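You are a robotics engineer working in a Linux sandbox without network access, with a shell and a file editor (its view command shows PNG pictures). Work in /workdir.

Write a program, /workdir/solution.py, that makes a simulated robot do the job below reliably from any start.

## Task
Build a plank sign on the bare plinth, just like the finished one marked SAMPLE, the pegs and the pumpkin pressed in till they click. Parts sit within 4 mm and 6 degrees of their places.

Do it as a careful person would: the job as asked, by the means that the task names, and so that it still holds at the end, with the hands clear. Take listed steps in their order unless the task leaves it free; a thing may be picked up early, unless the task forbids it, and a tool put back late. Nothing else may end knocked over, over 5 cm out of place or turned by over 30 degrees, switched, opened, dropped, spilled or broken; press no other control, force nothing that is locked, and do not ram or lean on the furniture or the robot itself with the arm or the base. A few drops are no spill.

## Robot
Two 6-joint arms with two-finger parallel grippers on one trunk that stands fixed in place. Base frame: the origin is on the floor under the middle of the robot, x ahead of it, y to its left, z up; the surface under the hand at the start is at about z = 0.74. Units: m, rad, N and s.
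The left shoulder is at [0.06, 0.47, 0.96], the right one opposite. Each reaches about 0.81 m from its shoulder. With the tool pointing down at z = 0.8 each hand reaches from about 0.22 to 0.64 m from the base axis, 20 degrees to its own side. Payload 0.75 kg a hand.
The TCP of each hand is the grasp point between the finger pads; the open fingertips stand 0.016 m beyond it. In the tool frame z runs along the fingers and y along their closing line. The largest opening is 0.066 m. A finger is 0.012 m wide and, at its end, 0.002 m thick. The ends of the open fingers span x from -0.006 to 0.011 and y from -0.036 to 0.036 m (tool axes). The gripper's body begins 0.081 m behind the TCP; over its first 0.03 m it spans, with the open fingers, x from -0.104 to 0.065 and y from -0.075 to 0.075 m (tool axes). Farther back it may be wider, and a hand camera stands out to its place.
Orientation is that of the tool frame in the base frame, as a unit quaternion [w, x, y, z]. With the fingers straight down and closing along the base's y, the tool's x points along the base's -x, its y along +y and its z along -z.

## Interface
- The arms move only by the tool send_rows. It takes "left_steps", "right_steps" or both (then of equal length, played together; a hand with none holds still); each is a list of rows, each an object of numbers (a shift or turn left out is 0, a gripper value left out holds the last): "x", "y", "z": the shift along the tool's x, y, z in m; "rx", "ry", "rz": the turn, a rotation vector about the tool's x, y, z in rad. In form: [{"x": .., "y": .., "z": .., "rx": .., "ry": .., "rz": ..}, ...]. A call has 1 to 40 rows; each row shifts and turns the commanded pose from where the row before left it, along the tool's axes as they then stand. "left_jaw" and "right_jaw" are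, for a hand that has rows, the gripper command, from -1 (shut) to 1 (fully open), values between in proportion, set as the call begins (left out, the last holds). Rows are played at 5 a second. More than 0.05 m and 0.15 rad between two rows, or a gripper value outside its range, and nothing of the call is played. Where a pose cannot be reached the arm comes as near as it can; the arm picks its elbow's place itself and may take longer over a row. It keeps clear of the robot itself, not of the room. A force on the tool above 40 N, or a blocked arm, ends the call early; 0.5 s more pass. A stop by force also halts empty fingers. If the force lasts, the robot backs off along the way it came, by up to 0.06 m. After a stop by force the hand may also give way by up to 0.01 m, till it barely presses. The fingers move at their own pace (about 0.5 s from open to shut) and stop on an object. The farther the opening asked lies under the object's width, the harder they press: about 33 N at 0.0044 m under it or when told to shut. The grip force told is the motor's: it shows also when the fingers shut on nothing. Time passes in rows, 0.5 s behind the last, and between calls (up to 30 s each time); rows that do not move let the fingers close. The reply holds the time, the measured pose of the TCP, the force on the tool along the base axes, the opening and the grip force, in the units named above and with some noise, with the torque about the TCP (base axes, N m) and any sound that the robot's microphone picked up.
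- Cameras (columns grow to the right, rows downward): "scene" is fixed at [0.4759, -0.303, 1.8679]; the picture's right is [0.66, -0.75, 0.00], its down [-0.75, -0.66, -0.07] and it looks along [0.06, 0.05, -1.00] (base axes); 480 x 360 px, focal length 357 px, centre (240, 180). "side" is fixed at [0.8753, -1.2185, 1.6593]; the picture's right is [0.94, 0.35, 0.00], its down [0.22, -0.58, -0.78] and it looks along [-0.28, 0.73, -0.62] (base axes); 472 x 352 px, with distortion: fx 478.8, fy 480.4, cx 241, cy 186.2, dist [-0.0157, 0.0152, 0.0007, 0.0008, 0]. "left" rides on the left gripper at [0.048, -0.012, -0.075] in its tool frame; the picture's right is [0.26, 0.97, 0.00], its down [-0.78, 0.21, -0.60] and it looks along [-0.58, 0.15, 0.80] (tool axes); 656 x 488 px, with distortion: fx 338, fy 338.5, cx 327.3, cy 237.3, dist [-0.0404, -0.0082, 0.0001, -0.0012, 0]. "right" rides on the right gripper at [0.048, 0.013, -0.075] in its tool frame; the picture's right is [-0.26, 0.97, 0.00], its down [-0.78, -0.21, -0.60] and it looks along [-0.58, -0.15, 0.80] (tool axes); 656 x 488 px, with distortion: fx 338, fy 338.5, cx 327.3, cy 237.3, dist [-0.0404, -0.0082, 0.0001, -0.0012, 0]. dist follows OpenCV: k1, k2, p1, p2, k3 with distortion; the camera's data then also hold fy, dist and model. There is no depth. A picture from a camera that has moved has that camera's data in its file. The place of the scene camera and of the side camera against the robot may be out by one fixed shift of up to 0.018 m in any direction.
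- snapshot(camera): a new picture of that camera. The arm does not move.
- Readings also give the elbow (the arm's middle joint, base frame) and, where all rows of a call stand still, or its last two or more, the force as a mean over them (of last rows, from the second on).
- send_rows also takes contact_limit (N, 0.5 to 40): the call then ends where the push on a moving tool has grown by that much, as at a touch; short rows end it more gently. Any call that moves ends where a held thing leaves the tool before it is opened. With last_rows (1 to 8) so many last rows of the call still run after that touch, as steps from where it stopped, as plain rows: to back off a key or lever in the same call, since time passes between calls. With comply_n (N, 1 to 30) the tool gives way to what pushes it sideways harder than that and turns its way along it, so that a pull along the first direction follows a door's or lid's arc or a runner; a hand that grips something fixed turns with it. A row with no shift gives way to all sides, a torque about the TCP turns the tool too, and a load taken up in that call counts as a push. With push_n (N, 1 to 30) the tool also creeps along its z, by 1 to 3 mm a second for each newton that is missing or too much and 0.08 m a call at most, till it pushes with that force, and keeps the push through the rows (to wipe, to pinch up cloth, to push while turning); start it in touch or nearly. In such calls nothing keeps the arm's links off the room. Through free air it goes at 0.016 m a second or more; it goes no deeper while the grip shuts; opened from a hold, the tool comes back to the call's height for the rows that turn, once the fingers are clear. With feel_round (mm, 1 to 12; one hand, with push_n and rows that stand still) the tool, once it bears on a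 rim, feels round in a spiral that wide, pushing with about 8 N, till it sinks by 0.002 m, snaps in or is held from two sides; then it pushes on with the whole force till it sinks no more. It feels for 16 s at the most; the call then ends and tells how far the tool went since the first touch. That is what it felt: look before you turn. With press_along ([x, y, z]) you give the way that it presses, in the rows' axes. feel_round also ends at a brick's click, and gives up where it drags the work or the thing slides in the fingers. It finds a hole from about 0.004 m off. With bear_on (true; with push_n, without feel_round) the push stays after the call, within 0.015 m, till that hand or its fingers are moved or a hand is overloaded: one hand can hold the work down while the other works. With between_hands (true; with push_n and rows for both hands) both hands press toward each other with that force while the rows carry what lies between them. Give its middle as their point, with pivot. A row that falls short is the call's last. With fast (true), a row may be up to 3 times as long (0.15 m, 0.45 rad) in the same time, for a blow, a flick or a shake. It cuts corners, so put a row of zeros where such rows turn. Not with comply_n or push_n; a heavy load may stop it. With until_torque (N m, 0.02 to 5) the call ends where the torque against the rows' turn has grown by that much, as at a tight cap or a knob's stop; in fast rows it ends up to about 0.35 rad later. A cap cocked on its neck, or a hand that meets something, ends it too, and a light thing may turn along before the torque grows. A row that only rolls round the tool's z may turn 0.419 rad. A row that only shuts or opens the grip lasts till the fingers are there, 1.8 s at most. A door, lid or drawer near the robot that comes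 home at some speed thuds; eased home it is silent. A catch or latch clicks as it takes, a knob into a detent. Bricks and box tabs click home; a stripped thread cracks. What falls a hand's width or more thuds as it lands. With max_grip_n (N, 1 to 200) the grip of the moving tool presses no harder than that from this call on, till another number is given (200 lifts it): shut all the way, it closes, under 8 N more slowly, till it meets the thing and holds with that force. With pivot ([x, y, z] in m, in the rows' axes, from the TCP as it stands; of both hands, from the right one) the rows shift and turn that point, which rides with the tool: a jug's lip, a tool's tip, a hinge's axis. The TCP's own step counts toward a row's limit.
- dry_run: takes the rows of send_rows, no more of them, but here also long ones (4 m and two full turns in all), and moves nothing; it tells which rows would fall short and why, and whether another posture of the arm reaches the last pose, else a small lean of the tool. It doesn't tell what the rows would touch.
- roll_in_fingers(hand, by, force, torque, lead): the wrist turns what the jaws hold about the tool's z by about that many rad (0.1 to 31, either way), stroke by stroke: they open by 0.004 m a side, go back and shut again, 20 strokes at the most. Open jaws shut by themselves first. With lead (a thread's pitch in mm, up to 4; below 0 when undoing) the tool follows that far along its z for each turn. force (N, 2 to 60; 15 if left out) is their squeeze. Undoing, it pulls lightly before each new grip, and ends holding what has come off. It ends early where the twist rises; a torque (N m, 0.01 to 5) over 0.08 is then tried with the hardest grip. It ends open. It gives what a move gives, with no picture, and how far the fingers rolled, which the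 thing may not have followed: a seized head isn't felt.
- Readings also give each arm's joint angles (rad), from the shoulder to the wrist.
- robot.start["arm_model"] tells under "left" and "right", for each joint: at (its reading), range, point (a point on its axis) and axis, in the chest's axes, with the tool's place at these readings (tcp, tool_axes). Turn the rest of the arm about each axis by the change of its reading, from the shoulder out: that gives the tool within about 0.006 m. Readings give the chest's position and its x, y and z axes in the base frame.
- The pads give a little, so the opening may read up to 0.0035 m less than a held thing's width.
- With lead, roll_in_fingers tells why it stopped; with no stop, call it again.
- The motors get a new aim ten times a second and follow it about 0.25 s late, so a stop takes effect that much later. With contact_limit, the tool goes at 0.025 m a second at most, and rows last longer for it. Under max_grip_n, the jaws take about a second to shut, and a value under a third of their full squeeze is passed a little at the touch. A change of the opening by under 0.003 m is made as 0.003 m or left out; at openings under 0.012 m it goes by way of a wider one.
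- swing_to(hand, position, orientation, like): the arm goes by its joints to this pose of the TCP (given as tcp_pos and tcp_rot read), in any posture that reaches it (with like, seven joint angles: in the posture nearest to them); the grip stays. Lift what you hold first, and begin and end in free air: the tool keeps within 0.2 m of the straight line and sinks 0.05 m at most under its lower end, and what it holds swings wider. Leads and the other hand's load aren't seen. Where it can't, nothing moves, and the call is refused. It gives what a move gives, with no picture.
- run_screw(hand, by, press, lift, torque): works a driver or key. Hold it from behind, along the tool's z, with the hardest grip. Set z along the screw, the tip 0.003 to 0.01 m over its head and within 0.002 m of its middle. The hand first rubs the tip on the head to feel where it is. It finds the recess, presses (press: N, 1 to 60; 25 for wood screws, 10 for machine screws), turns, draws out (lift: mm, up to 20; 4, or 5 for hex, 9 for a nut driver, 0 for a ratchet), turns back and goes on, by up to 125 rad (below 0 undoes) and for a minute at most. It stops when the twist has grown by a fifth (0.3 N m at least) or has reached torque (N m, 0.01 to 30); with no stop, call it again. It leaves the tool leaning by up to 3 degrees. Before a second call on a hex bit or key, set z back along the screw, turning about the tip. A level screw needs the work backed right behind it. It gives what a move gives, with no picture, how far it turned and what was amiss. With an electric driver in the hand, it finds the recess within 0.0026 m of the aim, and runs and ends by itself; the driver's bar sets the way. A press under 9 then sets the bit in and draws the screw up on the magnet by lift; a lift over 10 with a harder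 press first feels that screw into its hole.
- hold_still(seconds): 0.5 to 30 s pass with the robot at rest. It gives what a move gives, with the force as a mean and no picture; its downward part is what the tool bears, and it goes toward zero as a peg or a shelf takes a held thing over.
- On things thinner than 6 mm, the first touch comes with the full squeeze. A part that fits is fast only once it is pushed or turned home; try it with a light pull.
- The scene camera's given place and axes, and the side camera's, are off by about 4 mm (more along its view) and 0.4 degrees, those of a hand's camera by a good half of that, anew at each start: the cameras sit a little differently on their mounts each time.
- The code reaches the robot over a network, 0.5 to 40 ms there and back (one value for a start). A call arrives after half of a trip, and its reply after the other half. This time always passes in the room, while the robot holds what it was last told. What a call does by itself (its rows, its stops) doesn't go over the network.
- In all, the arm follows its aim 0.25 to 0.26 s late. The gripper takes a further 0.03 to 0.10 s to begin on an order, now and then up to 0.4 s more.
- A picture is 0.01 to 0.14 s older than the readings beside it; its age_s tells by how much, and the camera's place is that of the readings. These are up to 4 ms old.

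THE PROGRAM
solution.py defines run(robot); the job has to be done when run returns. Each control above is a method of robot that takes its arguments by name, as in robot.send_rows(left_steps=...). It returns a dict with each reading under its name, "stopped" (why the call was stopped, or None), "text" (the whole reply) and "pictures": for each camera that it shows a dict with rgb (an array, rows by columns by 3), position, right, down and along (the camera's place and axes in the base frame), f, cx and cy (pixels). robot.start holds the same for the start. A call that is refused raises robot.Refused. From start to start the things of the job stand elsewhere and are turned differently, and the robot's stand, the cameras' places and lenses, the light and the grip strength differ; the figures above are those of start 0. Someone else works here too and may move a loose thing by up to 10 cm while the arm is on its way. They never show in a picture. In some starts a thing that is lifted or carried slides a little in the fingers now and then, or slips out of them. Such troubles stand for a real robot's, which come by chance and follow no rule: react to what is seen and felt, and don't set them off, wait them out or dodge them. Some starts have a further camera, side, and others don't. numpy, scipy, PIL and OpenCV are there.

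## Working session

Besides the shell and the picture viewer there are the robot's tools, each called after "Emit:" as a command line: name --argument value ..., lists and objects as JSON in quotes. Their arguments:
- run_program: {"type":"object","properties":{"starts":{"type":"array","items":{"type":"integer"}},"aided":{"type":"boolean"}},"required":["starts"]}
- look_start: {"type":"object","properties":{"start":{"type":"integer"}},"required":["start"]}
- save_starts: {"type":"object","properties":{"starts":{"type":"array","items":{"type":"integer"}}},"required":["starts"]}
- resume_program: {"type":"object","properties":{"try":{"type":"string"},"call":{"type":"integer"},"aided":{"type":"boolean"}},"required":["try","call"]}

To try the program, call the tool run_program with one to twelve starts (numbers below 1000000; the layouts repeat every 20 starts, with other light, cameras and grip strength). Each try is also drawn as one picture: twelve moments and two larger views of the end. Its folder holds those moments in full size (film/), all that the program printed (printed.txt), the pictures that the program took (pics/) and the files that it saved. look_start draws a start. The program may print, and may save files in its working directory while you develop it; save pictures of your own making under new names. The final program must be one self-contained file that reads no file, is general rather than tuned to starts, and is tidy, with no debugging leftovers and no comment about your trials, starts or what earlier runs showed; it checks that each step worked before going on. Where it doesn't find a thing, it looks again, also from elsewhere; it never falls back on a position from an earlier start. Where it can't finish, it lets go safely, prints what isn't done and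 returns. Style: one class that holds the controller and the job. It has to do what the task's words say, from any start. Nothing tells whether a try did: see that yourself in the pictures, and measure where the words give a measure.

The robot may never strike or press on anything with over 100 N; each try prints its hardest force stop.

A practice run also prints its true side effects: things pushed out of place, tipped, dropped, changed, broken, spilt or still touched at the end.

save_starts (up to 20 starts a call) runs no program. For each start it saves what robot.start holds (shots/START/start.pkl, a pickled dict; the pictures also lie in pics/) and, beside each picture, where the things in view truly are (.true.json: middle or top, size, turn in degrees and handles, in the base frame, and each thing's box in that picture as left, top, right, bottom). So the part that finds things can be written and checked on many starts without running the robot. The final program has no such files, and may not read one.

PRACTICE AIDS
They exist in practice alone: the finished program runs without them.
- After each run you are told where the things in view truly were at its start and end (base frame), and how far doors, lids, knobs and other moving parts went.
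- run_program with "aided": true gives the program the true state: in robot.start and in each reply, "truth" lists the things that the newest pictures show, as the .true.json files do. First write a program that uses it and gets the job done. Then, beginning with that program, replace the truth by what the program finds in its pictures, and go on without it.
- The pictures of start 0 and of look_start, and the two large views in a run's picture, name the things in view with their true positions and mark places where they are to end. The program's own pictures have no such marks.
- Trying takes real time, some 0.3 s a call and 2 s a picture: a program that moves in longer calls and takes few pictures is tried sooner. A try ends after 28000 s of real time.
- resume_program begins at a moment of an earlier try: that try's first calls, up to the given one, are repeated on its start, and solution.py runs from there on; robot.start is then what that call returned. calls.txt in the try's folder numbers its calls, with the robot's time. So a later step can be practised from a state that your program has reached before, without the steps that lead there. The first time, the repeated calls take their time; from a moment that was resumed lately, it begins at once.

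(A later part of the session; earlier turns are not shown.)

View /workdir/dev/a.png

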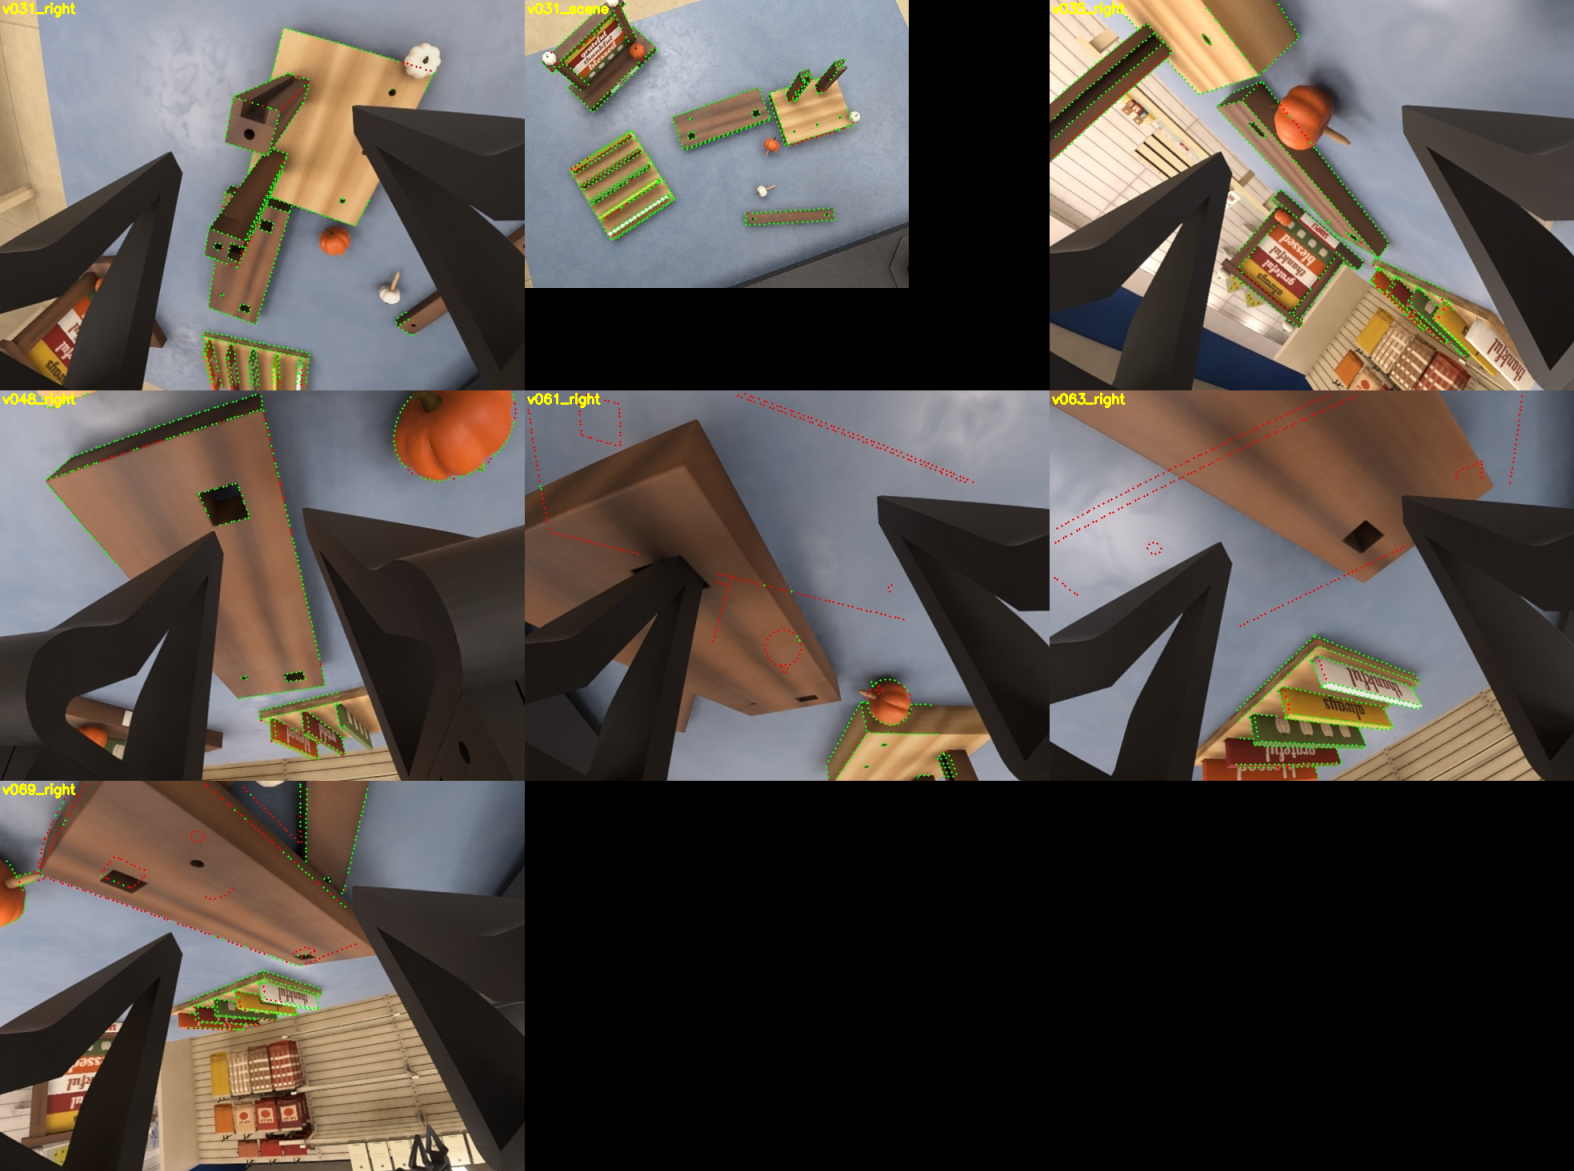

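```bash
cd /workdir; grep -n "PLINTH\b" src/b_shapes.py | head -20; sed -n '/^def plinth/,/^$/p' src/b_shapes.py; grep -n -A25 "def grasp" src/b_shapes.py | head -80; cat src/f_moving.py | sed -n 1,262p
```

```text
102:PLINTH = shape([block(0.135, 0.05, 0, PLINTH_TOP, DARK)]
235:    elif form is PLINTH:
294:for graspable in (PEG, PUMPKIN, POST, PLANK, FACE_UP, FACE_DOWN, RAIL, PLINTH):
194:def grasp(point, closing, approach, tilt, depth, width, cost):
195-    """A tool pose that pinches a point, depth behind the fingertips, tilted about the closing line.
196-
197-    Its ways are the tool poses, each with a cost, from which shutting the fingers leads to it.
198-    """
199-    axes = turn(tilt * closing)[:3, :3] @ np.c_[np.cross(closing, approach), closing, approach]
200-    pinch = np.array([0.0035, 0, 0.016 - depth])
201-    T = pose(axes, point) @ shift(-pinch)
202-    return Record(T=T, pinch=pinch, width=width, gape=np.clip(width + SPARE, 0.028, OPENING),
203-                  ways=T[None], costs=np.array([cost]))
204-
205-
206-def degrees(limit, step):
207-    return np.radians(np.arange(-limit, limit + 1, step))
208-
209-
210:def grasps(form):
211-    """The ways to take hold of a thing, in its own frame."""
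212-    both, found = (1, -1), []
213-    if form.pieces:
214-        for tilt, depth in itertools.product(degrees(140, 10), (0.0105, 0.008, 0.0055)):
215-            found.append(grasp(0.002 * abs(np.sin(tilt)) * Z, Y, -Z, tilt, depth, 2 * form.radius,
216-                               0.9 * abs(tilt) + 0.15 * (tilt < 0) + 1.25 - 120 * depth))
217-    elif form is POST:
218-        for closing, tilt, height in itertools.product((Y, -Y, X, -X), degrees(90, 15), (0.166, 0.125, 0.085)):
219-            for depth, cost in ((0.016, 0), (0.006, 1.5))[:1 + (abs(tilt) > 0.7)]:
220-                found.append(grasp(height * Z, closing, -Z, tilt, depth, 2 * POST_HALF,
221-                                   cost + 0.3 * abs(closing[0]) + 4 * height))
222-    elif form is PLANK:
223-        for side, tilt, x in itertools.product(both, degrees(30, 10), (0, -0.015, 0.015, -0.03, 0.03)):
224-            found.append(grasp((x, 0, 0.026), side * Y, -Z, tilt, 0.01, 0.008, 1.5 * abs(tilt) + 20 * abs(x)))
225-    elif form is FACE_UP or form is FACE_DOWN:
226-        for side, tilt, x in itertools.product(both, degrees(50, 10), (0, -0.03, 0.03)):
227-            found.append(grasp((x, 0, PLANK_HIGH / 2), side * Z, -form.rests[0][2, :3], tilt,
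228-                               (0.0012 - 0.0068 * abs(np.sin(tilt))) / np.cos(tilt), PLANK_HIGH,
229-                               abs(tilt) + 10 * abs(x)))
230-    elif form is RAIL:
231-        for side, up, tilt, x in itertools.product(both, both, degrees(45, 15), (0, -0.03, 0.03, -0.08, 0.08)):
232-            for closing, approach, width in ((Y, Z, 0.032), (Z, Y, 0.016)):
233-                found.append(grasp((x, 0, 0), side * closing, up * approach, tilt, 0.0035 - 0.004 * abs(tilt), width,
234-                                   0.7 * abs(tilt) + 500 * x * x))
235-    elif form is PLINTH:
    # ------------------------------------------------------------ moving

    def solve(self, hand, T):
        """The joint readings that bring the tool truly to T (one pose or many)."""
        arm = self.arms[hand]
        return angles(inv(arm.base.value) @ np.asarray(T) @ inv(arm.slack.value)) - arm.offsets.value

    def take_in(self, reply):
        self.reading = {**self.reading, **reply}
        self.sounds += re.findall("[a-z]+", str(reply.get("heard", "")))
        for hand, arm in self.arms.items():
            self.note(hand, self.read_tool(hand))
            arm.width = max(self.reading[hand + "_width"], 0.0)

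    def send(self, hand, aims, jaw=None):
        """Plays joint aims as rows."""
        arm = self.arms[hand]
        extra = {} if jaw is None else {hand + "_jaw": float(np.clip(2 * jaw / OPENING - 1, -1, 1))}
        aims = spaced([arm.sent, *np.clip(aims, *AIM_RANGE)], 1.2)
        for first in range(0, len(aims), 40):
            poses = [links(aim)[6] for aim in [arm.sent] + aims[first:first + 40]]
            rows = [dict(zip(("x", "y", "z", "rx", "ry", "rz"), untwist(inv(A) @ B).tolist()))
                    for A, B in zip(poses, poses[1:])]
            reply = self.robot.send_rows(**{hand + "_steps": rows}, **extra)
            self.take_in(reply)
            arm.sent = aims[first:first + 40][-1]
            if reply["stopped"]:
                arm.sent, arm.anchored = arm.q + friction(arm.q)[0], False
                raise Trouble(f"the {hand} arm was stopped: {reply['stopped']}")
            if arm.held and not self.grips(hand, arm.hold):
                raise Trouble(f"the {arm.held.name} has slipped")
            if "out of reach" in reply["text"]:
                self.anchor(hand)

    def follow(self, hand, path, pace=1.0, tremble=0, push=None):
        """Moves through joint postures, each joint's aim leading it by its friction.

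        In a fine move the aims of the large joints tremble, which frees them of friction;
        that fades out over so many last rows. A push is a force and its point in the tool.
        """
        arm, aims = self.arms[hand], []
        postures = spaced([arm.q] + list(path), pace)
        if push:
            postures += postures[-1:] * (3 - len(postures))
            for row, q in enumerate(postures):
                frames = self.frames(hand, q)
                torques = np.r_[push[0], np.cross(move(frames[6], push[1]), push[0])] @ screws(frames)
                postures[row] = q + torques / STIFFNESS * min(1, (row + 1) / 3)
        postures = [arm.q] * 2 + postures + postures[-1:] * max(tremble, 2)
        for row, (earlier, q) in enumerate(zip(postures, postures[2:]), 1):
            (sag, band), left = friction(q), len(postures) - 2 - row
            lead = np.clip((q - earlier) / (0.016 if tremble else 0.002), -1, 1)
            if tremble:
                lead[:3] += (1 - np.abs(lead[:3])) * np.sin(left * np.pi / 2) * (1.05 + 0.65 * min(1, left / tremble))
            aims.append(q + sag + arm.bias + lead * band)
        self.send(hand, aims)

    def line(self, hand, start, poses, step):
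        """The postures that move the tool along straight lines through true poses."""
        points = []
        for A, B in zip([start] + poses, poses):
            count = int((np.abs(untwist(inv(A) @ B)) / ([step] * 3 + [6 * step] * 3)).max()) + 1
            points += [between(A, B, (k + 1) / count) for k in range(count)]
        return self.solve(hand, points)

    def steer(self, hand, poses, step=0.012, tremble=4, push=None):
        path = self.line(hand, self.tool(hand), poses, step)
        if (path < LOWEST - 0.12).any() or (path > HIGHEST + 0.12).any():
            raise Trouble(f"a line is out of the {hand} arm's reach")
        self.follow(hand, path, tremble=tremble, push=push)

    def settle(self, hand, T, point=(0, 0, 0), within=0.0012, lever=0.04, tries=4, weights=(1, 1, 0.4)):
        """Moves to a pose and learns the joints' sag, till a point that rides with the tool is in place."""
        arm = self.arms[hand]
        for _ in range(tries):
            self.steer(hand, [T], 0.008, tremble=8)
            arm.bias = np.clip(arm.bias + arm.gain * (self.solve(hand, T) - arm.q), -0.025, 0.025)
            arm.gain, now = max(0.35, arm.gain / 2), self.tool(hand)
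            error = np.r_[(move(T, point) - move(now, point)) * weights, untwist(T @ inv(now))[3:] * lever]
            if np.linalg.norm(error) < within:
                break
        return np.linalg.norm(error)

    def jaws(self, hand, width):
        self.send(hand, [self.arms[hand].sent] * 2, jaw=width)

    def anchor(self, hand):
        """Tells the robot the pose it is to hold, so that later rows start from a known one."""
        arm = self.arms[hand]
        T, m = arm.shoulder @ links(arm.sent)[6], arm.sense
        x, y, z, w = Rotation.from_matrix(T[:3, :3]).as_quat().tolist()
        like = np.insert(arm.sent * (m, 1, 1, m, 1, m), 2, 0).tolist()
        self.take_in(self.robot.swing_to(hand=hand, position=T[:3, 3].tolist(), orientation=[w, x, y, z], like=like))
        arm.anchored = True

    # ------------------------------------------------------------ keeping clear

    def obstacles(self, but=(), arm=None):
        """The planes of the room, the things that no hand holds, and an arm with its load."""
        placed = self.placed([thing for thing in self.present(but) if thing.parent not in HANDS or thing.parent == arm])
        return planes_of([(ROOM, np.eye(4))] + placed + (self.limbs(arm) if arm else []))

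    def room(self, hand, q, planes, width=None, load=None, finger_planes=None):
        """The least spare distance of an arm at q, and of its load (shape, pose in the tool)."""
        limbs = self.limbs(hand, q, width)
        near = planes if finger_planes is None else finger_planes
        gaps = [gap(*limb, near) - 0.002 for limb in limbs[:2]]
        gaps += [gap(*limbs[2], planes) - 0.007, gap(*limbs[3], planes) - 0.012]
        return min(gaps + ([gap(load[0], limbs[2][1] @ load[1], near)] if load else []))

    def route(self, hand, goal, planes):
        """Postures that lead an arm to a goal well clear of all else, or None."""
        arm = self.arms[hand]
        load = arm.held and (arm.held.form, arm.held.value)
        ends = [(self.tool(hand, q)[:3, 3], self.room(hand, q, planes, load=load)) for q in (arm.q, goal)]

        def clear(a, b):
            postures = spaced([a, b], 0.4)
            for q in (postures[k] for k in self.rng.permutation(len(postures))):
                at = self.tool(hand, q)[:3, 3]
                need = min([0.02] + [spare + 0.1 * np.linalg.norm(at - end) - 0.005 for end, spare in ends])
                if self.room(hand, q, planes, load=load) < need:
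                    return False
            return True

        def exits(q):
            """Clear ways out of a posture, each a list that begins with it."""
            T = self.tool(hand, q)
            steps = [[]] + [[U] for U in self.solve(hand, [shift(0, 0, 0.07) @ T, T @ shift(0, 0, -0.06)])]
            steps = [way + [(way or [q])[0] - (0, by, 0, 0, 0, 0)] * (by > 0) for way in steps for by in (0, 0.2, 0.45)]
            return [[q] + way for way in steps
                    if np.isfinite(strain(np.array([q] + way)[1:])).all() and all(map(clear, [q] + way, way))]

        def length(path):
            return np.abs(np.diff(path, axis=0)).max(1).sum()

        if clear(arm.q, goal):
            return [goal]
        trees = exits(arm.q), exits(goal)
        pairs = itertools.product(*trees)
        for attempt in range(300):
            pairs = sorted(pairs, key=lambda pair: length(pair[0] + pair[1][::-1]))
            for out, back in pairs[:100 if attempt == 0 else 5]:
                if clear(out[-1], back[-1]):
                    return out[1:] + back[::-1]
            side, pairs = attempt % 2, []
            way = trees[side][self.rng.integers(len(trees[side]))]
            q = way[-1] + (self.resting(hand) - way[-1]) * self.rng.uniform(0, 0.5) + self.rng.normal(0, 0.2, 6)
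            if np.isfinite(strain(q)) and clear(way[-1], q):
                trees[side].append(way + [q])
                pairs = [(way + [q], other)[::1 - 2 * side] for other in trees[1 - side]]
        return None

    def travel(self, hand, goal):
        """Goes through free air to a posture; the other arm makes way if it has to."""
        other, arm = OTHER[hand], self.arms[hand]
        if np.abs(goal - arm.q).max() < 0.005:
            return
        self.make_way(hand, [goal])
        path = self.route(hand, goal, self.obstacles(arm=other))
        if path is None and self.arms[other].held is None and not self.at_rest(other):
            self.rest(other)
            path = self.route(hand, goal, self.obstacles(arm=other))
        if path is None:
            raise Trouble(f"no clear way for the {hand} arm")
        arm.bias, arm.gain, arm.free_at = np.zeros(6), 0.9, 0
        self.follow(hand, path, pace=0.8 if arm.held else 1.0)

    def make_way(self, hand, postures):
        """Sends the other arm to rest if it is near any of these postures."""
        other, held = OTHER[hand], self.arms[hand].held
        planes = planes_of(self.limbs(other))
        near = min(self.room(hand, q, planes, load=held and (held.form, held.value)) for q in postures) < 0.02
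        if near and self.arms[other].held is None and not self.at_rest(other):
            self.rest(other)

    def resting(self, hand):
        side = np.sign(self.arms[hand].shoulder[1, 3])
        return angles(pointing((0.2, 0.12 * side, 0.15), 0.55 * side))

    def at_rest(self, hand):
        return np.abs(self.arms[hand].q - self.resting(hand)).max() < 0.1

    def rest(self, hand, first=True):
        if not self.at_rest(hand):
            path = self.route(hand, self.resting(hand), self.obstacles(arm=OTHER[hand]))
            if path is None and first:
                self.rest(OTHER[hand], first=False)
                path = self.route(hand, self.resting(hand), self.obstacles(arm=OTHER[hand]))
            if path is None:
                raise Trouble(f"no clear way to rest for the {hand} arm")
            self.follow(hand, path)
        if not self.arms[hand].anchored:
            self.anchor(hand)

    # ------------------------------------------------------------ choosing views

    def viewpoints(self, hand, target, distances):
        """Postures from which a hand's camera sees a point between its open fingers."""
        arm = self.arms[hand]
        bearing = np.arctan2(*(target - arm.shoulder[:3, 3])[1::-1])
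        ray = arm.camera[:3, :3] @ unit([0, -0.25, 1])
        poses = []
        for heading, tilt, roll in itertools.product(np.arange(-3, 4) * 0.5, (-0.3, 0, 0.3, 0.6, 0.9),
                                                     (0, -1.2, 1.2, 2.4, -2.4)):
            T = pointing(target, bearing + heading, tilt, roll)
            poses += [T @ shift(-arm.camera[:3, 3] - distance * ray) for distance in distances]
        postures = self.solve(hand, poses)
        return postures[strain(postures) < 1]

    def drift(self, what, other, point=(0, 0, 0)):
        """How the unknowns move a point of a hand or thing against another thing."""
        T, J = self.locate(what)
        return (adjoint(shift(-move(T, point))) @ (J - self.locate(other)[1]))[:3]

    def scatter(self, drift):
        """How unsure such a point is."""
        return np.sqrt(np.linalg.eigvalsh(drift @ self.cov @ drift.T)[-1])

    def best_view(self, hand, things, target, distances, avoid=(), unlike=None, facing=None, drift=None):
        """The posture whose picture would tell most about these things, or about one drift; or None.

        It keeps off the postures that the other arm is about to take and off the
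        line of sight of an earlier view, and may have to face a given side.
        """
        arm, other = self.arms[hand], OTHER[hand]
        planes = self.obstacles(arm=other if self.arms[other].held else None)
        planes = np.vstack([planes] + [grown(planes_of(self.limbs(other, q, OPENING)), 0.012) for q in avoid])
        postures, options = self.viewpoints(hand, target, distances), []
        margin = 0.018 + min(0.04, 2 * self.scatter(self.drift(hand, self.plinth)))
        for q in [arm.q] + list(postures[self.rng.permutation(len(postures))]):
            view = Record(camera=hand, lens=self.lenses[hand], q=q, width=OPENING)
            sight = unit(target - self.eye(view)[0][:3, 3])
            if unlike is not None and sight @ unit(target - self.eye(unlike)[0][:3, 3]) > 0.85:
                continue
            if facing is not None and sight @ facing > -0.45 or self.room(hand, q, planes, OPENING) < margin:
                continue
            marks = self.outline(view, things, spacing=10)
            if marks is not None:
                gain = np.eye(len(self.cov)) + weighed(marks, marks.weight) @ marks.across @ self.cov
                worth = np.linalg.slogdet(gain)[1] + 2 * np.log(len(marks.pixels))
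                if drift is not None:
                    worth = worth / 4 - 4 * np.log(np.trace(drift @ self.cov @ np.linalg.solve(gain, drift.T)))
                options.append((worth - 0.7 * np.abs(q - arm.q).max() - 0.5 * (q is not arm.q), q))
            if len(options) >= (50 if drift is None else 110):
                break
        return max(options, key=lambda option: option[0], default=(0, None))[1]

    def look(self, hand, things, target, distances=(0.17, 0.23, 0.3), **wishes):
        """Takes a picture from the best viewpoint and studies it."""
        q = self.best_view(hand, things, target, distances, **wishes)
        return None if q is None else self.look_from(hand, q)

    def look_from(self, hand, q, gape=OPENING):
        """Goes to a posture and studies its picture, with the fingers wide open if there is room for that."""
        arm, roomy = self.arms[hand], self.room(hand, q, self.obstacles(), OPENING) > 0.006
        if not arm.held and not roomy and arm.width > gape + 0.004:
            self.jaws(hand, gape)
        self.travel(hand, q)
        if not arm.held and roomy and arm.width < OPENING - 0.004:
            self.jaws(hand, OPENING)
        return self.study(self.snap(hand))
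```

```bash
cd /workdir; for f in runs/07[0-8]*/log.txt runs/06*/log.txt; do awk -v f=$f '/^> drag/{d=1} d&&/hold /{h=$0} d&&/push/{if(!p){p=$0}} d&&/shut/{print f, substr(h,8,70), p, $4; d=0; p=""}' $f; done 2>/dev/null | cut -c6-200 | tail -70
```

```text
070_start260/log.txt right cost 0.0 at [101.2  40.8  24. ] z [ 0.17  0.   -0.98] y [ 0. -1.   push 125 f 3.000 miss [-3.  -1.1 -4.7] z 759.0 18.2
070_start261/log.txt right cost 0.0 at [-122.2   23.2   24. ] z [ 0.    0.17 -0.98] y [1. 0   push 67 f 3.000 miss [-0.6 -0.9 -2.2] z 761.7 25.2
070_start261/log.txt left cost 0.0 at [-100.    40.8   24. ] z [ 0.  0. -1.] y [ 0. -1.  0.   push 82 f 3.000 miss [-0.   0.3 -0.3] z 763.7 18.3
070_start262/log.txt left cost 0.0 at [-100.    40.8   24. ] z [ 0.  0. -1.] y [ 0. -1.  0.   push 84 f 3.000 miss [-0.3  0.4 -1.3] z 762.6 18.2
070_start263/log.txt right cost 0.0 at [122.2  24.4  24. ] z [ 0.    0.34 -0.94] y [-1.  0.   push 80 f 3.000 miss [-2.3 -0.4 -5.2] z 758.6 25.4
070_start264/log.txt right cost 0.0 at [122.2  25.5  24. ] z [ 0.    0.5  -0.87] y [-1.  0.   push 68 f 3.000 miss [ 1.  -0.5  1.9] z 765.7 25.2
070_start266/log.txt right cost 0.0 at [-122.2   22.    24. ] z [ 0.  0. -1.] y [-1.  0.  0   push 84 f 3.000 miss [-0.7 -1.6 -4.3] z 759.7 25.8
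070_start267/log.txt left cost 0.0 at [-100.    40.8   24. ] z [ 0.  0. -1.] y [ 0. -1.  0.   push 65 f 3.000 miss [-0.4  0.5 -1. ] z 762.8 18.4
070_start269/log.txt right cost 0.0 at [-98.8  40.8  24. ] z [ 0.17  0.   -0.98] y [0. 1. 0   push 53 f 3.000 miss [-0.1 -0.5 -0.7] z 763.2 18.6
070_start270/log.txt right cost 0.0 at [122.2  23.2  24. ] z [ 0.    0.17 -0.98] y [1. 0. 0   push 65 f 3.000 miss [-1.7 -0.7 -2.8] z 761.2 25.2
070_start270/log.txt right cost 0.0 at [-122.2   22.    24. ] z [ 0.  0. -1.] y [-1.  0.  0   push 79 f 3.000 miss [-0.5 -1.6 -2. ] z 761.9 25.2
070_start273/log.txt left cost 0.0 at [122.2  22.   24. ] z [ 0.  0. -1.] y [-1.  0.  0.] s   push 91 f 3.000 miss [-0.4  1.1 -1.3] z 762.7 25.3
070_start276/log.txt left cost 0.0 at [-100.    40.8   24. ] z [ 0.  0. -1.] y [ 0. -1.  0.   push 86 f 3.000 miss [-0.9  1.  -1.9] z 762.1 18.2
070_start279/log.txt left cost 0.0 at [-122.2   25.5   24. ] z [ 0.    0.5  -0.87] y [-1.     push 69 f 3.000 miss [-0.1  0.1 -1.9] z 762.0 25.2
072_start307/log.txt left cost 0.0 at [-100.    40.8   24. ] z [ 0.  0. -1.] y [ 0. -1.  0.   push 88 f 3.000 miss [ 0.1 -0.9 -0.9] z 763.0 18.2
074_start247/log.txt left cost 0.0 at [-100.    40.8   24. ] z [ 0.  0. -1.] y [ 0. -1.  0.   push 70 f 3.000 miss [-0.4 -0.1 -1.2] z 762.7 18.2
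074_start267/log.txt left cost 0.0 at [-100.    40.8   24. ] z [ 0.  0. -1.] y [ 0. -1.  0.   push 64 f 3.000 miss [-0.   1.2 -0.9] z 763.0 18.4
074_start276/log.txt left cost 0.0 at [-100.    40.8   24. ] z [ 0.  0. -1.] y [ 0. -1.  0.   push 82 f 3.000 miss [-0.7  0.7 -1.3] z 762.8 18.2
074_start287/log.txt left cost 0.0 at [-100.    40.8   24. ] z [ 0.  0. -1.] y [ 0. -1.  0.   push 73 f 3.000 miss [-0.4  0.2 -0.7] z 763.2 18.2
074_start288/log.txt left cost 0.0 at [-122.2   23.2   24. ] z [ 0.    0.17 -0.98] y [1. 0.   push 77 f 3.000 miss [-1.4  0.1 -0.2] z 763.6 25.3
074_start288/log.txt left cost 0.0 at [-100.    40.8   24. ] z [ 0.  0. -1.] y [ 0. -1.  0.   push 92 f 3.000 miss [-0.   1.4 -1.5] z 762.5 18.3
074_start296/log.txt left cost 0.0 at [-100.    40.8   24. ] z [ 0.  0. -1.] y [ 0. -1.  0.   push 55 f 3.000 miss [-1.9  0.7 -1.7] z 762.3 18.3
075_start236/log.txt left cost 0.0 at [-100.    40.8   24. ] z [ 0.  0. -1.] y [ 0. -1.  0.   push 52 f 3.000 miss [ 0.1 -0.3 -0.4] z 763.6 18.2
075_start276/log.txt left cost 0.0 at [-100.    40.8   24. ] z [ 0.  0. -1.] y [ 0. -1.  0.   push 55 f 3.000 miss [-0.4  0.9 -3. ] z 761.1 18.2
075_start287/log.txt left cost 0.0 at [-100.    40.8   24. ] z [ 0.  0. -1.] y [ 0. -1.  0.   push 84 f 3.000 miss [-0.   1.  -0.8] z 763.0 18.2
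075_start288/log.txt left cost 0.0 at [-122.2   23.2   24. ] z [ 0.    0.17 -0.98] y [1. 0.   push 78 f 3.000 miss [-1.  -0.8 -0.4] z 763.5 25.3
075_start288/log.txt left cost 0.0 at [-100.    40.8   24. ] z [ 0.  0. -1.] y [ 0. -1.  0.   push 93 f 3.000 miss [ 0.2  2.4 -3.9] z 760.2 18.3
075_start296/log.txt left cost 0.0 at [-122.2   22.    24. ] z [ 0.  0. -1.] y [-1.  0.  0.   push 65 f 3.000 miss [-1.1  0.2 -2.2] z 761.9 25.3
078_start281/log.txt right cost 0.0 at [-122.2   23.2   24. ] z [ 0.    0.17 -0.98] y [1. 0   push 70 f 3.000 miss [-4.5  0.3 -5.5] z 758.4 25.2
078_start281/log.txt left cost 0.0 at [-100.    40.8   24. ] z [ 0.  0. -1.] y [ 0. -1.  0.   push 86 f 3.000 miss [ 0.1 -0.1 -0.5] z 763.5 18.2
078_start283/log.txt right cost 0.0 at [122.2  24.4  24. ] z [ 0.    0.34 -0.94] y [-1.  0.   push 79 f 3.000 miss [-2.  -0.7 -6. ] z 757.9 25.5
078_start286/log.txt right cost 0.0 at [-122.2   22.    24. ] z [ 0.  0. -1.] y [-1.  0.  0   push 67 f 3.000 miss [-1.5 -0.6 -2.1] z 761.8 25.4
078_start289/log.txt right cost 0.0 at [-98.8  40.8  24. ] z [ 0.17  0.   -0.98] y [0. 1. 0   push 53 f 3.000 miss [-3.5 -0.7 -7.8] z 756.1 18.3
063_start225/log.txt right cost 0.0 at [-100.    40.8   24. ] z [ 0.  0. -1.] y [0. 1. 0.]    push 69 f 3.000 miss [-0.8 -2.2 -2.5] z 761.5 18.4
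063_start227/log.txt left cost 0.0 at [-100.    40.8   24. ] z [ 0.  0. -1.] y [ 0. -1.  0.   push 68 f 3.000 miss [-0.1  2.2 -2.7] z 761.1 18.3
063_start228/log.txt left cost 0.0 at [-122.2   23.2   24. ] z [ 0.    0.17 -0.98] y [1. 0.   push 74 f 3.000 miss [-1.5 -0.   0.2] z 764.1 25.4
063_start228/log.txt left cost 0.0 at [-100.    40.8   24. ] z [ 0.  0. -1.] y [ 0. -1.  0.   push 88 f 3.000 miss [ 0.3  1.  -3.2] z 760.8 18.2
063_start231/log.txt right cost 0.0 at [-122.2   23.2   24. ] z [ 0.    0.17 -0.98] y [1. 0   push 77 f 3.000 miss [-1.4 -0.6 -5.1] z 758.8 25.3
063_start232/log.txt right cost 0.0 at [98.8 40.8 24. ] z [-0.17  0.   -0.98] y [ 0. -1.  0   push 68 f 3.000 miss [-1.  -1.3 -7.9] z 756.0 18.2
063_start234/log.txt right cost 0.0 at [122.2  26.5  24. ] z [ 0.    0.64 -0.77] y [-1.  0.   push 64 f 3.000 miss [-1.6  0.4 -1.6] z 762.3 25.3
063_start236/log.txt left cost 0.0 at [-122.2   22.    24. ] z [ 0.  0. -1.] y [-1.  0.  0.   push 75 f 3.000 miss [-0.2  0.3 -0.6] z 763.3 25.3
063_start237/log.txt right cost 0.0 at [-100.    40.8   24. ] z [ 0.  0. -1.] y [ 0. -1.  0   push 67 f 3.000 miss [ 0.7  0.6 -1.1] z 762.8 18.2
063_start238/log.txt right cost 0.0 at [-100.    40.8   24. ] z [ 0.  0. -1.] y [0. 1. 0.]    push 66 f 3.000 miss [-1.1 -0.8 -3.6] z 760.3 18.2
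063_start247/log.txt left cost 0.0 at [-100.    40.8   24. ] z [ 0.  0. -1.] y [ 0. -1.  0.   push 70 f 3.000 miss [-0.4  0.7 -1. ] z 762.8 18.2
063_start248/log.txt left cost 0.0 at [-122.2   23.2   24. ] z [ 0.    0.17 -0.98] y [1. 0.   push 67 f 3.000 miss [-0.6  0.3  0.5] z 764.4 25.4
063_start248/log.txt left cost 0.0 at [-100.    40.8   24. ] z [ 0.  0. -1.] y [ 0. -1.  0.   push 84 f 3.000 miss [ 0.2  0.1 -0.7] z 763.3 18.3
063_start256/log.txt left cost 0.0 at [-100.    40.8   24. ] z [ 0.  0. -1.] y [ 0. -1.  0.   push 67 f 3.000 miss [-1.   0.2 -2.8] z 761.2 18.2
```

```bash
cd /workdir; sed -n 95,112p src/b_shapes.py; sed -n 235,262p src/b_shapes.py; grep -n "FINGER\|SOCKET" src/a_geometry.py src/b_shapes.py | head -20; sed -n '/^> drag/,/^> recover/p' runs/063_start232/log.txt | head -20; cat dev/dbg.py | head -120
```

```text
PLINTH_TOP, SOCKET_X, SOCKET_Y, SOCKET_HALF = 0.026, 0.1, 0.022, 0.0095
POST_TOP, POST_HALF, TENON, TENON_HALF = 0.181, 0.013, 0.022, 0.009
PLANK_HALF, PLANK_HIGH, PLANKS = 0.095, 0.036, 5
RAIL_HALF, PEG_X, POST_HOLE, PUMPKIN_AT = 0.008, 0.104, -0.004, (0.085, -0.026)
RAIL_Z = PLINTH_TOP + POST_TOP + RAIL_HALF
MOUTH = [(0.013, -0.0072), (0.004, -0.0072), (0.004, 0.0072), (0.013, 0.0072)]

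PLINTH = shape([block(0.135, 0.05, 0, PLINTH_TOP, DARK)]
               + [block(0.006, 0.006, 0.024, 0.025, SHADE, x, SOCKET_Y) for x in (-SOCKET_X, SOCKET_X)],
               prism(oblong(0.135, 0.05), 0, PLINTH_TOP) + rim(circle(0.0032, *PUMPKIN_AT), PLINTH_TOP)
               + [edge for x in (-SOCKET_X, SOCKET_X)
                  for edge in rim(oblong(SOCKET_HALF, SOCKET_HALF, x, SOCKET_Y), PLINTH_TOP)])
PLAIN_POST = shape([block(POST_HALF, POST_HALF, 0, POST_TOP, DARK), block(TENON_HALF, TENON_HALF, -TENON, 0, TAN)],
                   prism(oblong(POST_HALF, POST_HALF), 0, POST_TOP))
POST = shape(PLAIN_POST.solids,
             prism(oblong(POST_HALF, POST_HALF), 0, POST_TOP)
             + prism(oblong(TENON_HALF, TENON_HALF), -TENON, -0.001)[1::3]
             + prism(oblong(TENON_HALF, TENON_HALF), -TENON, -0.001)[2::3]
    elif form is PLINTH:
        for end, side, tilt in itertools.product(both, both, degrees(40, 10)):
            for closing, wall in ((end * X, 0.135 - SOCKET_X - SOCKET_HALF), (Y, 0.05 - SOCKET_Y - SOCKET_HALF)):
                point = np.array([end * SOCKET_X, SOCKET_Y, PLINTH_TOP - 0.002]) + closing * (SOCKET_HALF + wall / 2)
                point -= turn(tilt * side * closing)[:3, 2] * (0.007, 0.007, 0)
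                found.append(grasp(point, side * closing, -Z, tilt, 0.005 - 0.005 * abs(tilt), wall, 1.5 * abs(tilt)))
    skews = degrees(0 if form is POST else 32, 4)
    for hold in found:
        points = move(inv(hold.T), form.cloud)
        hold.back = shift(0, 0, min(-0.04, points[np.abs(points[:, 0]) < 0.025, 2].min() - 0.022))
        if form.pieces:
            hold.ways = np.array([turn(roll * Z) @ hold.T for roll in degrees(180, 10)[1:]])
        else:
            hold.ways = np.array([hold.T @ turn(skew * X, hold.pinch) for skew in skews])
            hold.costs = hold.costs + 4 * np.abs(skews)
    return found


def rough_grasps(form, T):
    """Ways to take a peg or the pumpkin at T, good enough to lay it down elsewhere."""
    found = []
    for heading, tilt in itertools.product(degrees(180, 10)[1:], np.radians([-30, -15, 0, 15, 30, 40, 46, 50, 54])):
        axes = pointing(0 * Z, heading, tilt)[:3, :3]
        _, level, approach = axes.T @ T[:3, :3]
        for depth in (0.009, 0.005, 0.001) if abs(level[2]) < 0.83 else ():
            found.append(grasp(0 * Z, level, approach, 0, depth * form.radius / PEG.radius, 2 * form.radius,
                               3 * level[2] ** 2 + 1.2 - 120 * depth + abs(tilt) / 2))
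            found[-1].back = shift((0.022 + 1.3 * form.radius) * axes[2])
src/b_shapes.py:95:PLINTH_TOP, SOCKET_X, SOCKET_Y, SOCKET_HALF = 0.026, 0.1, 0.022, 0.0095
src/b_shapes.py:103:               + [block(0.006, 0.006, 0.024, 0.025, SHADE, x, SOCKET_Y) for x in (-SOCKET_X, SOCKET_X)],
src/b_shapes.py:105:               + [edge for x in (-SOCKET_X, SOCKET_X)
src/b_shapes.py:106:                  for edge in rim(oblong(SOCKET_HALF, SOCKET_HALF, x, SOCKET_Y), PLINTH_TOP)])
src/b_shapes.py:130:SOCKETS = [shift(-SOCKET_X, SOCKET_Y, PLINTH_TOP), shift(SOCKET_X, SOCKET_Y, PLINTH_TOP) @ turn(np.pi * Z)]
src/b_shapes.py:133:                block(0.125, 0.016, RAIL_Z - RAIL_HALF, RAIL_Z + RAIL_HALF, DARK, y=SOCKET_Y),
src/b_shapes.py:134:                block(0.088, 0.004, PLINTH_TOP, RAIL_Z, y=SOCKET_Y),
src/b_shapes.py:136:               + [block(POST_HALF, POST_HALF, PLINTH_TOP, RAIL_Z, DARK, x, SOCKET_Y)
src/b_shapes.py:137:                  for x in (-SOCKET_X, SOCKET_X)]
src/b_shapes.py:138:               + [block(0.013, 0.013, RAIL_Z + RAIL_HALF, 0.248, CREAM, x, SOCKET_Y) for x in (-PEG_X, PEG_X)],
src/b_shapes.py:140:               + prism(oblong(0.125, 0.016, y=SOCKET_Y), RAIL_Z - RAIL_HALF, RAIL_Z + RAIL_HALF)
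src/b_shapes.py:141:               + [edge for x in (-SOCKET_X, SOCKET_X) for edge in
src/b_shapes.py:142:                  prism(oblong(POST_HALF, POST_HALF, x, SOCKET_Y), PLINTH_TOP, RAIL_Z - RAIL_HALF)[2::3]])
src/b_shapes.py:146:    return shift(0, SOCKET_Y, PLINTH_TOP + level * PLANK_HIGH)
src/b_shapes.py:160:FINGER = shape([solid([(x, y, 0.016) for x in (-0.003, 0.0105) for y in (0, 0.0025)]
src/b_shapes.py:171:BOARD = shape([block(SOCKET_X + POST_HALF, POST_HALF, 0, RAIL_Z, y=SOCKET_Y)], spacing=0.02)
src/b_shapes.py:237:            for closing, wall in ((end * X, 0.135 - SOCKET_X - SOCKET_HALF), (Y, 0.05 - SOCKET_Y - SOCKET_HALF)):
src/b_shapes.py:238:                point = np.array([end * SOCKET_X, SOCKET_Y, PLINTH_TOP - 0.002]) + closing * (SOCKET_HALF + wall / 2)
> drag @58 t=197
  hold right cost 0.0 at [98.8 40.8 24. ] z [-0.17  0.   -0.98] y [ 0. -1.  0.] skew 0
  see 61 right d 0.4mm 0.1deg ok: 3 bad: []
  settle 64 tries 1 left 2.1
  settle 67 tries 3 left 1.4
  push 68 f 3.000 miss [-1.  -1.3 -7.9] z 756.0
  shut 69 w 18.2 grip 32.600
  push 71 f 2.000 miss [ 3.4  2.1 -0. ] z 756.4
  see 76 right d 0.6mm 0.1deg ok: 8 bad: []
> draw_rack @76 t=240
> mount pumpkin @76 t=240
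> park pumpkin @76 t=240
> pick @76 t=240
  hold right cost 4.3 at [0. 0. 0.] z [-0.99 -0.12  0.12] y [-0.05  0.89  0.46] skew 0
  see 78 right d 0.8mm 0.1deg ok: 5 bad: []
  settle 81 tries 1 left 1.3
  settle 82 tries 1 left 1.6
  shut 83 w 42.4 grip 32.500
  guide 86 f 0 miss [-0.4  1.8 -0.3] rot [-0.   0.3  0. ] F [-5  0  0] lead [ 6  2 -5  0  6  7] w 42.2
  settle 87 tries 1 left 2.6


# ================================================================ development only
import time as _time, pickle as _pickle, io as _io, traceback as _tb, os as _os
np.set_printoptions(precision=3, suppress=True, linewidth=200)
_FORMS = {k: v for k, v in list(globals().items()) if isinstance(v, Record) and hasattr(v, 'cloud')}
_LOG = []


def L(*a):
    _LOG.append(' '.join(('%.3f' % x) if isinstance(x, (float, np.floating)) else str(x) for x in a))


class _P(_pickle.Pickler):
    def persistent_id(self, o):
        if isinstance(o, Record):
            return next((k for k, v in _FORMS.items() if v is o), None)


class _U(_pickle.Unpickler):
    def persistent_load(self, k):
        return _FORMS[k]


class Spy:
    def __init__(s, robot):
        s.r, s.start, s.Refused, s.n, s.truth, s.t = robot, robot.start, robot.Refused, 0, {}, 0

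    def __getattr__(s, name):
        def call(**k):
            s.n += 1
            r = getattr(s.r, name)(**k)
            s.t = r.get('time_s', s.t)
            if r.get('truth'): s.truth = r['truth']
            if r.get('stopped'): L('   STOP', s.n, r['stopped'])
            if r.get('heard'): L('   HEARD', s.n, r['heard'])
            return r
        return call


def mm(v): return np.round(np.asarray(v) * 1e3, 1)
def err(A, B):
    d = untwist(inv(A) @ B); return '%s mm %s deg' % (mm(d[:3]), np.round(np.degrees(d[3:]), 1))


class Debug(SignBuilder):
    def __init__(self, robot, state=None):
        if state is None:
            super().__init__(Spy(robot))
        else:
            self.robot = Spy(robot); d = _U(open(state, 'rb')).load(); self.robot.n = d.pop('_n'); vars(self).update(d)
            self.take_in(robot.start)
            for a in self.arms.values():
                for k, v in dict(bias=np.zeros(6), give=np.zeros(6), gain=.9).items(): vars(a).setdefault(k, v)

    def save(self, name):
        d = {k: v for k, v in vars(self).items() if k not in ('robot', 'last')}; d['trouble'] = None; d['_n'] = self.robot.n
        d['reading'] = {k: v for k, v in d['reading'].items() if k != 'pictures'}
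        with open('ck_%03d_%s.pkl' % (self.robot.n, name), 'wb') as f: _P(f).dump(d)

    def draw(self, view, things=None):
        im = np.uint8(view.rgb)[..., ::-1].copy(); m = self.outline(view, things or self.present(), spacing=6)
        if m is not None:
            o, p = find_edges(view.rgb, m.pixels, m.normals, 3); ok = ((p > 0) & (abs(o) < (.9 + 1.2 * m.slop)[:, None])).any(1)
            for u, k in zip(m.pixels, ok): cv2.circle(im, tuple((u + .5).astype(int)), 1, (0, 255, 0) if k else (0, 0, 255), -1)
        cv2.imwrite('v%03d_%s.jpg' % (self.robot.n, view.camera), im)

    def study(self, view):
        C = self.eye(view)[0]
        if view.camera != 'scene' and KEEP: self.save('pre'); _pickle.dump((view.camera, view.lens), open('pic_%03d.pkl' % self.robot.n, 'wb'))
        super().study(view)
        d = untwist(inv(C) @ self.eye(view)[0])
        L('  see', self.robot.n, view.camera, 'd %.1fmm %.1fdeg' % (np.linalg.norm(d[:3]) * 1e3, np.degrees(np.linalg.norm(d[3:]))),
          'ok:', sum(t.fits is True for t in self.present()), 'bad:', [t.name for t in self.present() if t.fits is False])
        self.draw(view)
        return view


    def attempt(self, step, *things):
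        r = super().attempt(step, *things)
        if not r and self.trouble is not getattr(self, 'last', 0):
            self.last = self.trouble; TROUBLES.append('%d:%s' % (self.robot.n, str(self.trouble)[:70]))
            L('!!', self.robot.n, self.trouble, '@', '>'.join(f.name for f in _tb.extract_tb(self.trouble.__traceback__) if f.name not in ('f', 'attempt')))
        return r

    def state(self, hand):
        a = self.arms[hand]
        return 'F', np.round(self.reading[hand + '_force']).astype(int), 'lead', np.round(mm(a.sent - a.q - friction(a.q)[0] - a.bias)).astype(int), 'w %.1f' % (a.width * 1e3)

    def guide(self, thing, poses, step=0.004, force=0, point=(0, 0, 0), **k):
        if SOFT and thing.form.pieces and force in (8, 12, 15): return
        r = super().guide(thing, poses, step, force, point, **k)
        R = self.where(self.plinth)[:3, :3]
        L('  guide', self.robot.n, 'f', force, 'miss', mm(self.miss(thing, poses[-1], point) @ R),
          'rot', np.round(np.degrees(untwist(self.where(thing) @ inv(poses[-1]))[3:] @ R), 1), *self.state(thing.parent))
        if FILM and force < 5 and thing.name in ("plank", "rail"): self.draw(self.snap(OTHER[thing.parent]))
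        return r

    def settle(self, hand, T, *a, **k):
        n = self.robot.n; r = super().settle(hand, T, *a, **k)
        L('  settle', self.robot.n, 'tries', self.robot.n - n, 'left %.1f' % (r * 1e3))
        return r

    def steer(self, hand, poses, step=0.012, tremble=4, push=None):
        super().steer(hand, poses, step, tremble, push)
        if push and not self.arms[hand].held:
            L('  push', self.robot.n, 'f', -push[0][2], 'miss', mm(move(self.tool(hand), push[1]) - move(poses[-1], push[1])), 'z %.1f' % (1e3 * move(self.tool(hand), push[1])[2]))
            if FILM: self.draw(self.snap(hand))

    def jaws(self, hand, width):
        super().jaws(hand, width)
        if width == 0: L('  shut', self.robot.n, 'w %.1f' % (self.arms[hand].width * 1e3), 'grip', self.reading[hand + '_gripper_force'])

    def watch(self, thing, partners, points, goal, within):
        before = thing.value
        try: super().watch(thing, partners, points, goal, within)
        finally: L('  watch', self.robot.n, 'in hand', err(before, thing.value), 'scatter', [float(mm(self.scatter(self.drift(thing, p, x)[:2]))) for p, x in zip(partners, points)])

    def take_hold(self, plan):
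        h = plan.hold
```

```bash
cd /workdir; grep -n "mount plank\|^!!\|^> lay_down\|^> recover\|hold " runs/078_start283/log.txt | tail -40 | cut -c1-200; sed -n '/^> mount plank/,$p' runs/078_start283/log.txt | head -90 | cut -c1-170; ls runs/078_start283/*.pkl; grep -n "def where" -A8 src/d_state.py;  grep -n "def locate" -A22 src/d_state.py
```

```text
48:  hold right cost 2.2 at [0. 0. 0.] z [-0.93 -0.01 -0.37] y [ 0.    1.   -0.03] skew 0
59:  hold right cost 1.8 at [0. 0. 0.] z [ 0.  0. -1.] y [ 0. -1.  0.] skew 0
69:  hold right cost 0.0 at [122.2  24.4  24. ] z [ 0.    0.34 -0.94] y [-1.  0.  0.] skew 0
80:  hold right cost 0.7 at [  0.   0. 125.] z [ 0.  0. -1.] y [0. 1. 0.] skew 0
105:  hold right cost 0.7 at [  0.   0. 125.] z [ 0.  0. -1.] y [ 0. -1.  0.] skew 0
129:> mount plank @146 t=407
131:  hold left cost 1.9 at [ 0.  0. 26.] z [ 0.5   0.   -0.87] y [0. 1. 0.] skew 0
146:!! 164 the plank missed a groove @ mount>mount>seat_plank
147:> recover left @164 t=457
148:> recover right @165 t=462
149:> mount plank @165 t=462
150:!! 165 there is no place to lay the plank down @ mount>mount>empty_hands>lay_down
151:> recover left @165 t=462
152:> recover right @165 t=462
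153:> mount plank @165 t=462
154:!! 165 there is no place to lay the plank down @ mount>mount>empty_hands>lay_down
155:> recover left @165 t=462
156:> recover right @165 t=462
157:> mount plank @165 t=462
158:!! 165 there is no place to lay the plank down @ mount>mount>empty_hands>lay_down
159:> recover left @165 t=462
160:> recover right @165 t=462
161:> mount plank @165 t=462
162:!! 165 there is no place to lay the plank down @ mount>mount>empty_hands>lay_down
163:> recover left @165 t=462
164:> recover right @165 t=462
165:> mount plank @165 t=462
166:!! 165 there is no place to lay the plank down @ mount>mount>empty_hands>lay_down
167:> recover left @165 t=462
168:> recover right @165 t=462
169:> mount plank @165 t=462
170:!! 165 there is no place to lay the plank down @ mount>mount>empty_hands>lay_down
171:> recover left @165 t=462
172:> recover right @165 t=462
> mount plank @146 t=407
> pick @146 t=407
  hold left cost 1.9 at [ 0.  0. 26.] z [ 0.5   0.   -0.87] y [0. 1. 0.] skew 0
  see 149 left d 0.6mm 0.1deg ok: 11 bad: []
  settle 152 tries 1 left 0.8
  settle 153 tries 1 left 0.7
  shut 154 w 6.8 grip 28.900
  guide 157 f 0 miss [-0.4 -0.2 -1.5] rot [ 0.   0.2 -0.2] F [-4  9 -7] lead [ 0 -2  1  3 -2 -4] w 6.8
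  see 160 right d 0.5mm 0.1deg ok: 9 bad: []
  watch 160 in hand [-1.2  0.1  0.6] mm [0.2 0.3 0.4] deg scatter [0.6, 0.9]
  PROVOKE 0 1
  settle 161 tries 1 left 1.5
  see 162 right d 0.1mm 0.0deg ok: 9 bad: []
  glance 162 True [-0.2  0.3  0.1] mm [0.1 0.1 0.1] deg ends [ 6.4 18.1] true (0.977, 4)
  guide 163 f 0 miss [ 0.3 -0.5 -0.7] rot [ 0.1 -0.2 -0.3] F [-2  6 -4] lead [ 1  0 -4 -2  6 -3] w 6.8
  see 164 right d 0.1mm 0.0deg ok: 8 bad: []
  glance 164 True [-21.6   0.5   6.1] mm [ 0.2 16.9  0.1] deg ends [  7.7 -47.2] true (0.94, 16)
!! 164 the plank missed a groove @ mount>mount>seat_plank
> recover left @164 t=457
> recover right @165 t=462
> mount plank @165 t=462
!! 165 there is no place to lay the plank down @ mount>mount>empty_hands>lay_down
> recover left @165 t=462
> recover right @165 t=462
> mount plank @165 t=462
!! 165 there is no place to lay the plank down @ mount>mount>empty_hands>lay_down
> recover left @165 t=462
> recover right @165 t=462
> mount plank @165 t=462
!! 165 there is no place to lay the plank down @ mount>mount>empty_hands>lay_down
> recover left @165 t=462
> recover right @165 t=462
> mount plank @165 t=462
!! 165 there is no place to lay the plank down @ mount>mount>empty_hands>lay_down
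> recover left @165 t=462
> recover right @165 t=462
> mount plank @165 t=462
!! 165 there is no place to lay the plank down @ mount>mount>empty_hands>lay_down
> recover left @165 t=462
> recover right @165 t=462
> mount plank @165 t=462
!! 165 there is no place to lay the plank down @ mount>mount>empty_hands>lay_down
> recover left @165 t=462
> recover right @165 t=462
persist > attempt > mount > mount > empty_hands > lay_down ['  File "solution.py", line 2104, in lay_down', '    raise Trouble(f"there is no place to lay the {thing.name}
runs/078_start283/ck_041_draw_near.pkl
runs/078_start283/ck_071_drag.pkl
runs/078_start283/ck_087_mount_post.pkl
runs/078_start283/ck_115_mount_post.pkl
runs/078_start283/ck_146_mount_plank.pkl
runs/078_start283/ck_165_end.pkl
runs/078_start283/ck_165_mount_plank.pkl
93:    def where(self, thing):
94-        return self.locate(thing)[0]
95-
96-    def eye(self, view):
97-        if view.camera == "scene":
98-            return self.locate(self.scene)
99-        return self.chain(*self.locate(view.camera, view.q), self.arms[view.camera].mount)
100-
101-    def memory(self):
76:    def locate(self, what, q=None):
77-        """The pose of a thing or hand, and how the unknowns move it."""
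78-        if what is None:
79-            return np.eye(4), np.zeros((6, len(self.cov)))
80-        if isinstance(what, str):
81-            arm, frames, J = self.arms[what], self.frames(what, q), np.zeros((6, len(self.cov)))
82-            J[:, arm.base.slot], J[:, arm.offsets.slot] = adjoint(arm.base.value), screws(frames)
83-            J[:, arm.slack.slot] = adjoint(frames[6])
84-            return frames[6], J
85-        return self.chain(*self.locate(what.parent), what)
86-
87-    @staticmethod
88-    def chain(T, J, node):
89-        T = T @ node.value
90-        J[:, node.slot] = adjoint(T)
91-        return T, J
92-
93-    def where(self, thing):
94-        return self.locate(thing)[0]
95-
96-    def eye(self, view):
97-        if view.camera == "scene":
98-            return self.locate(self.scene)
```

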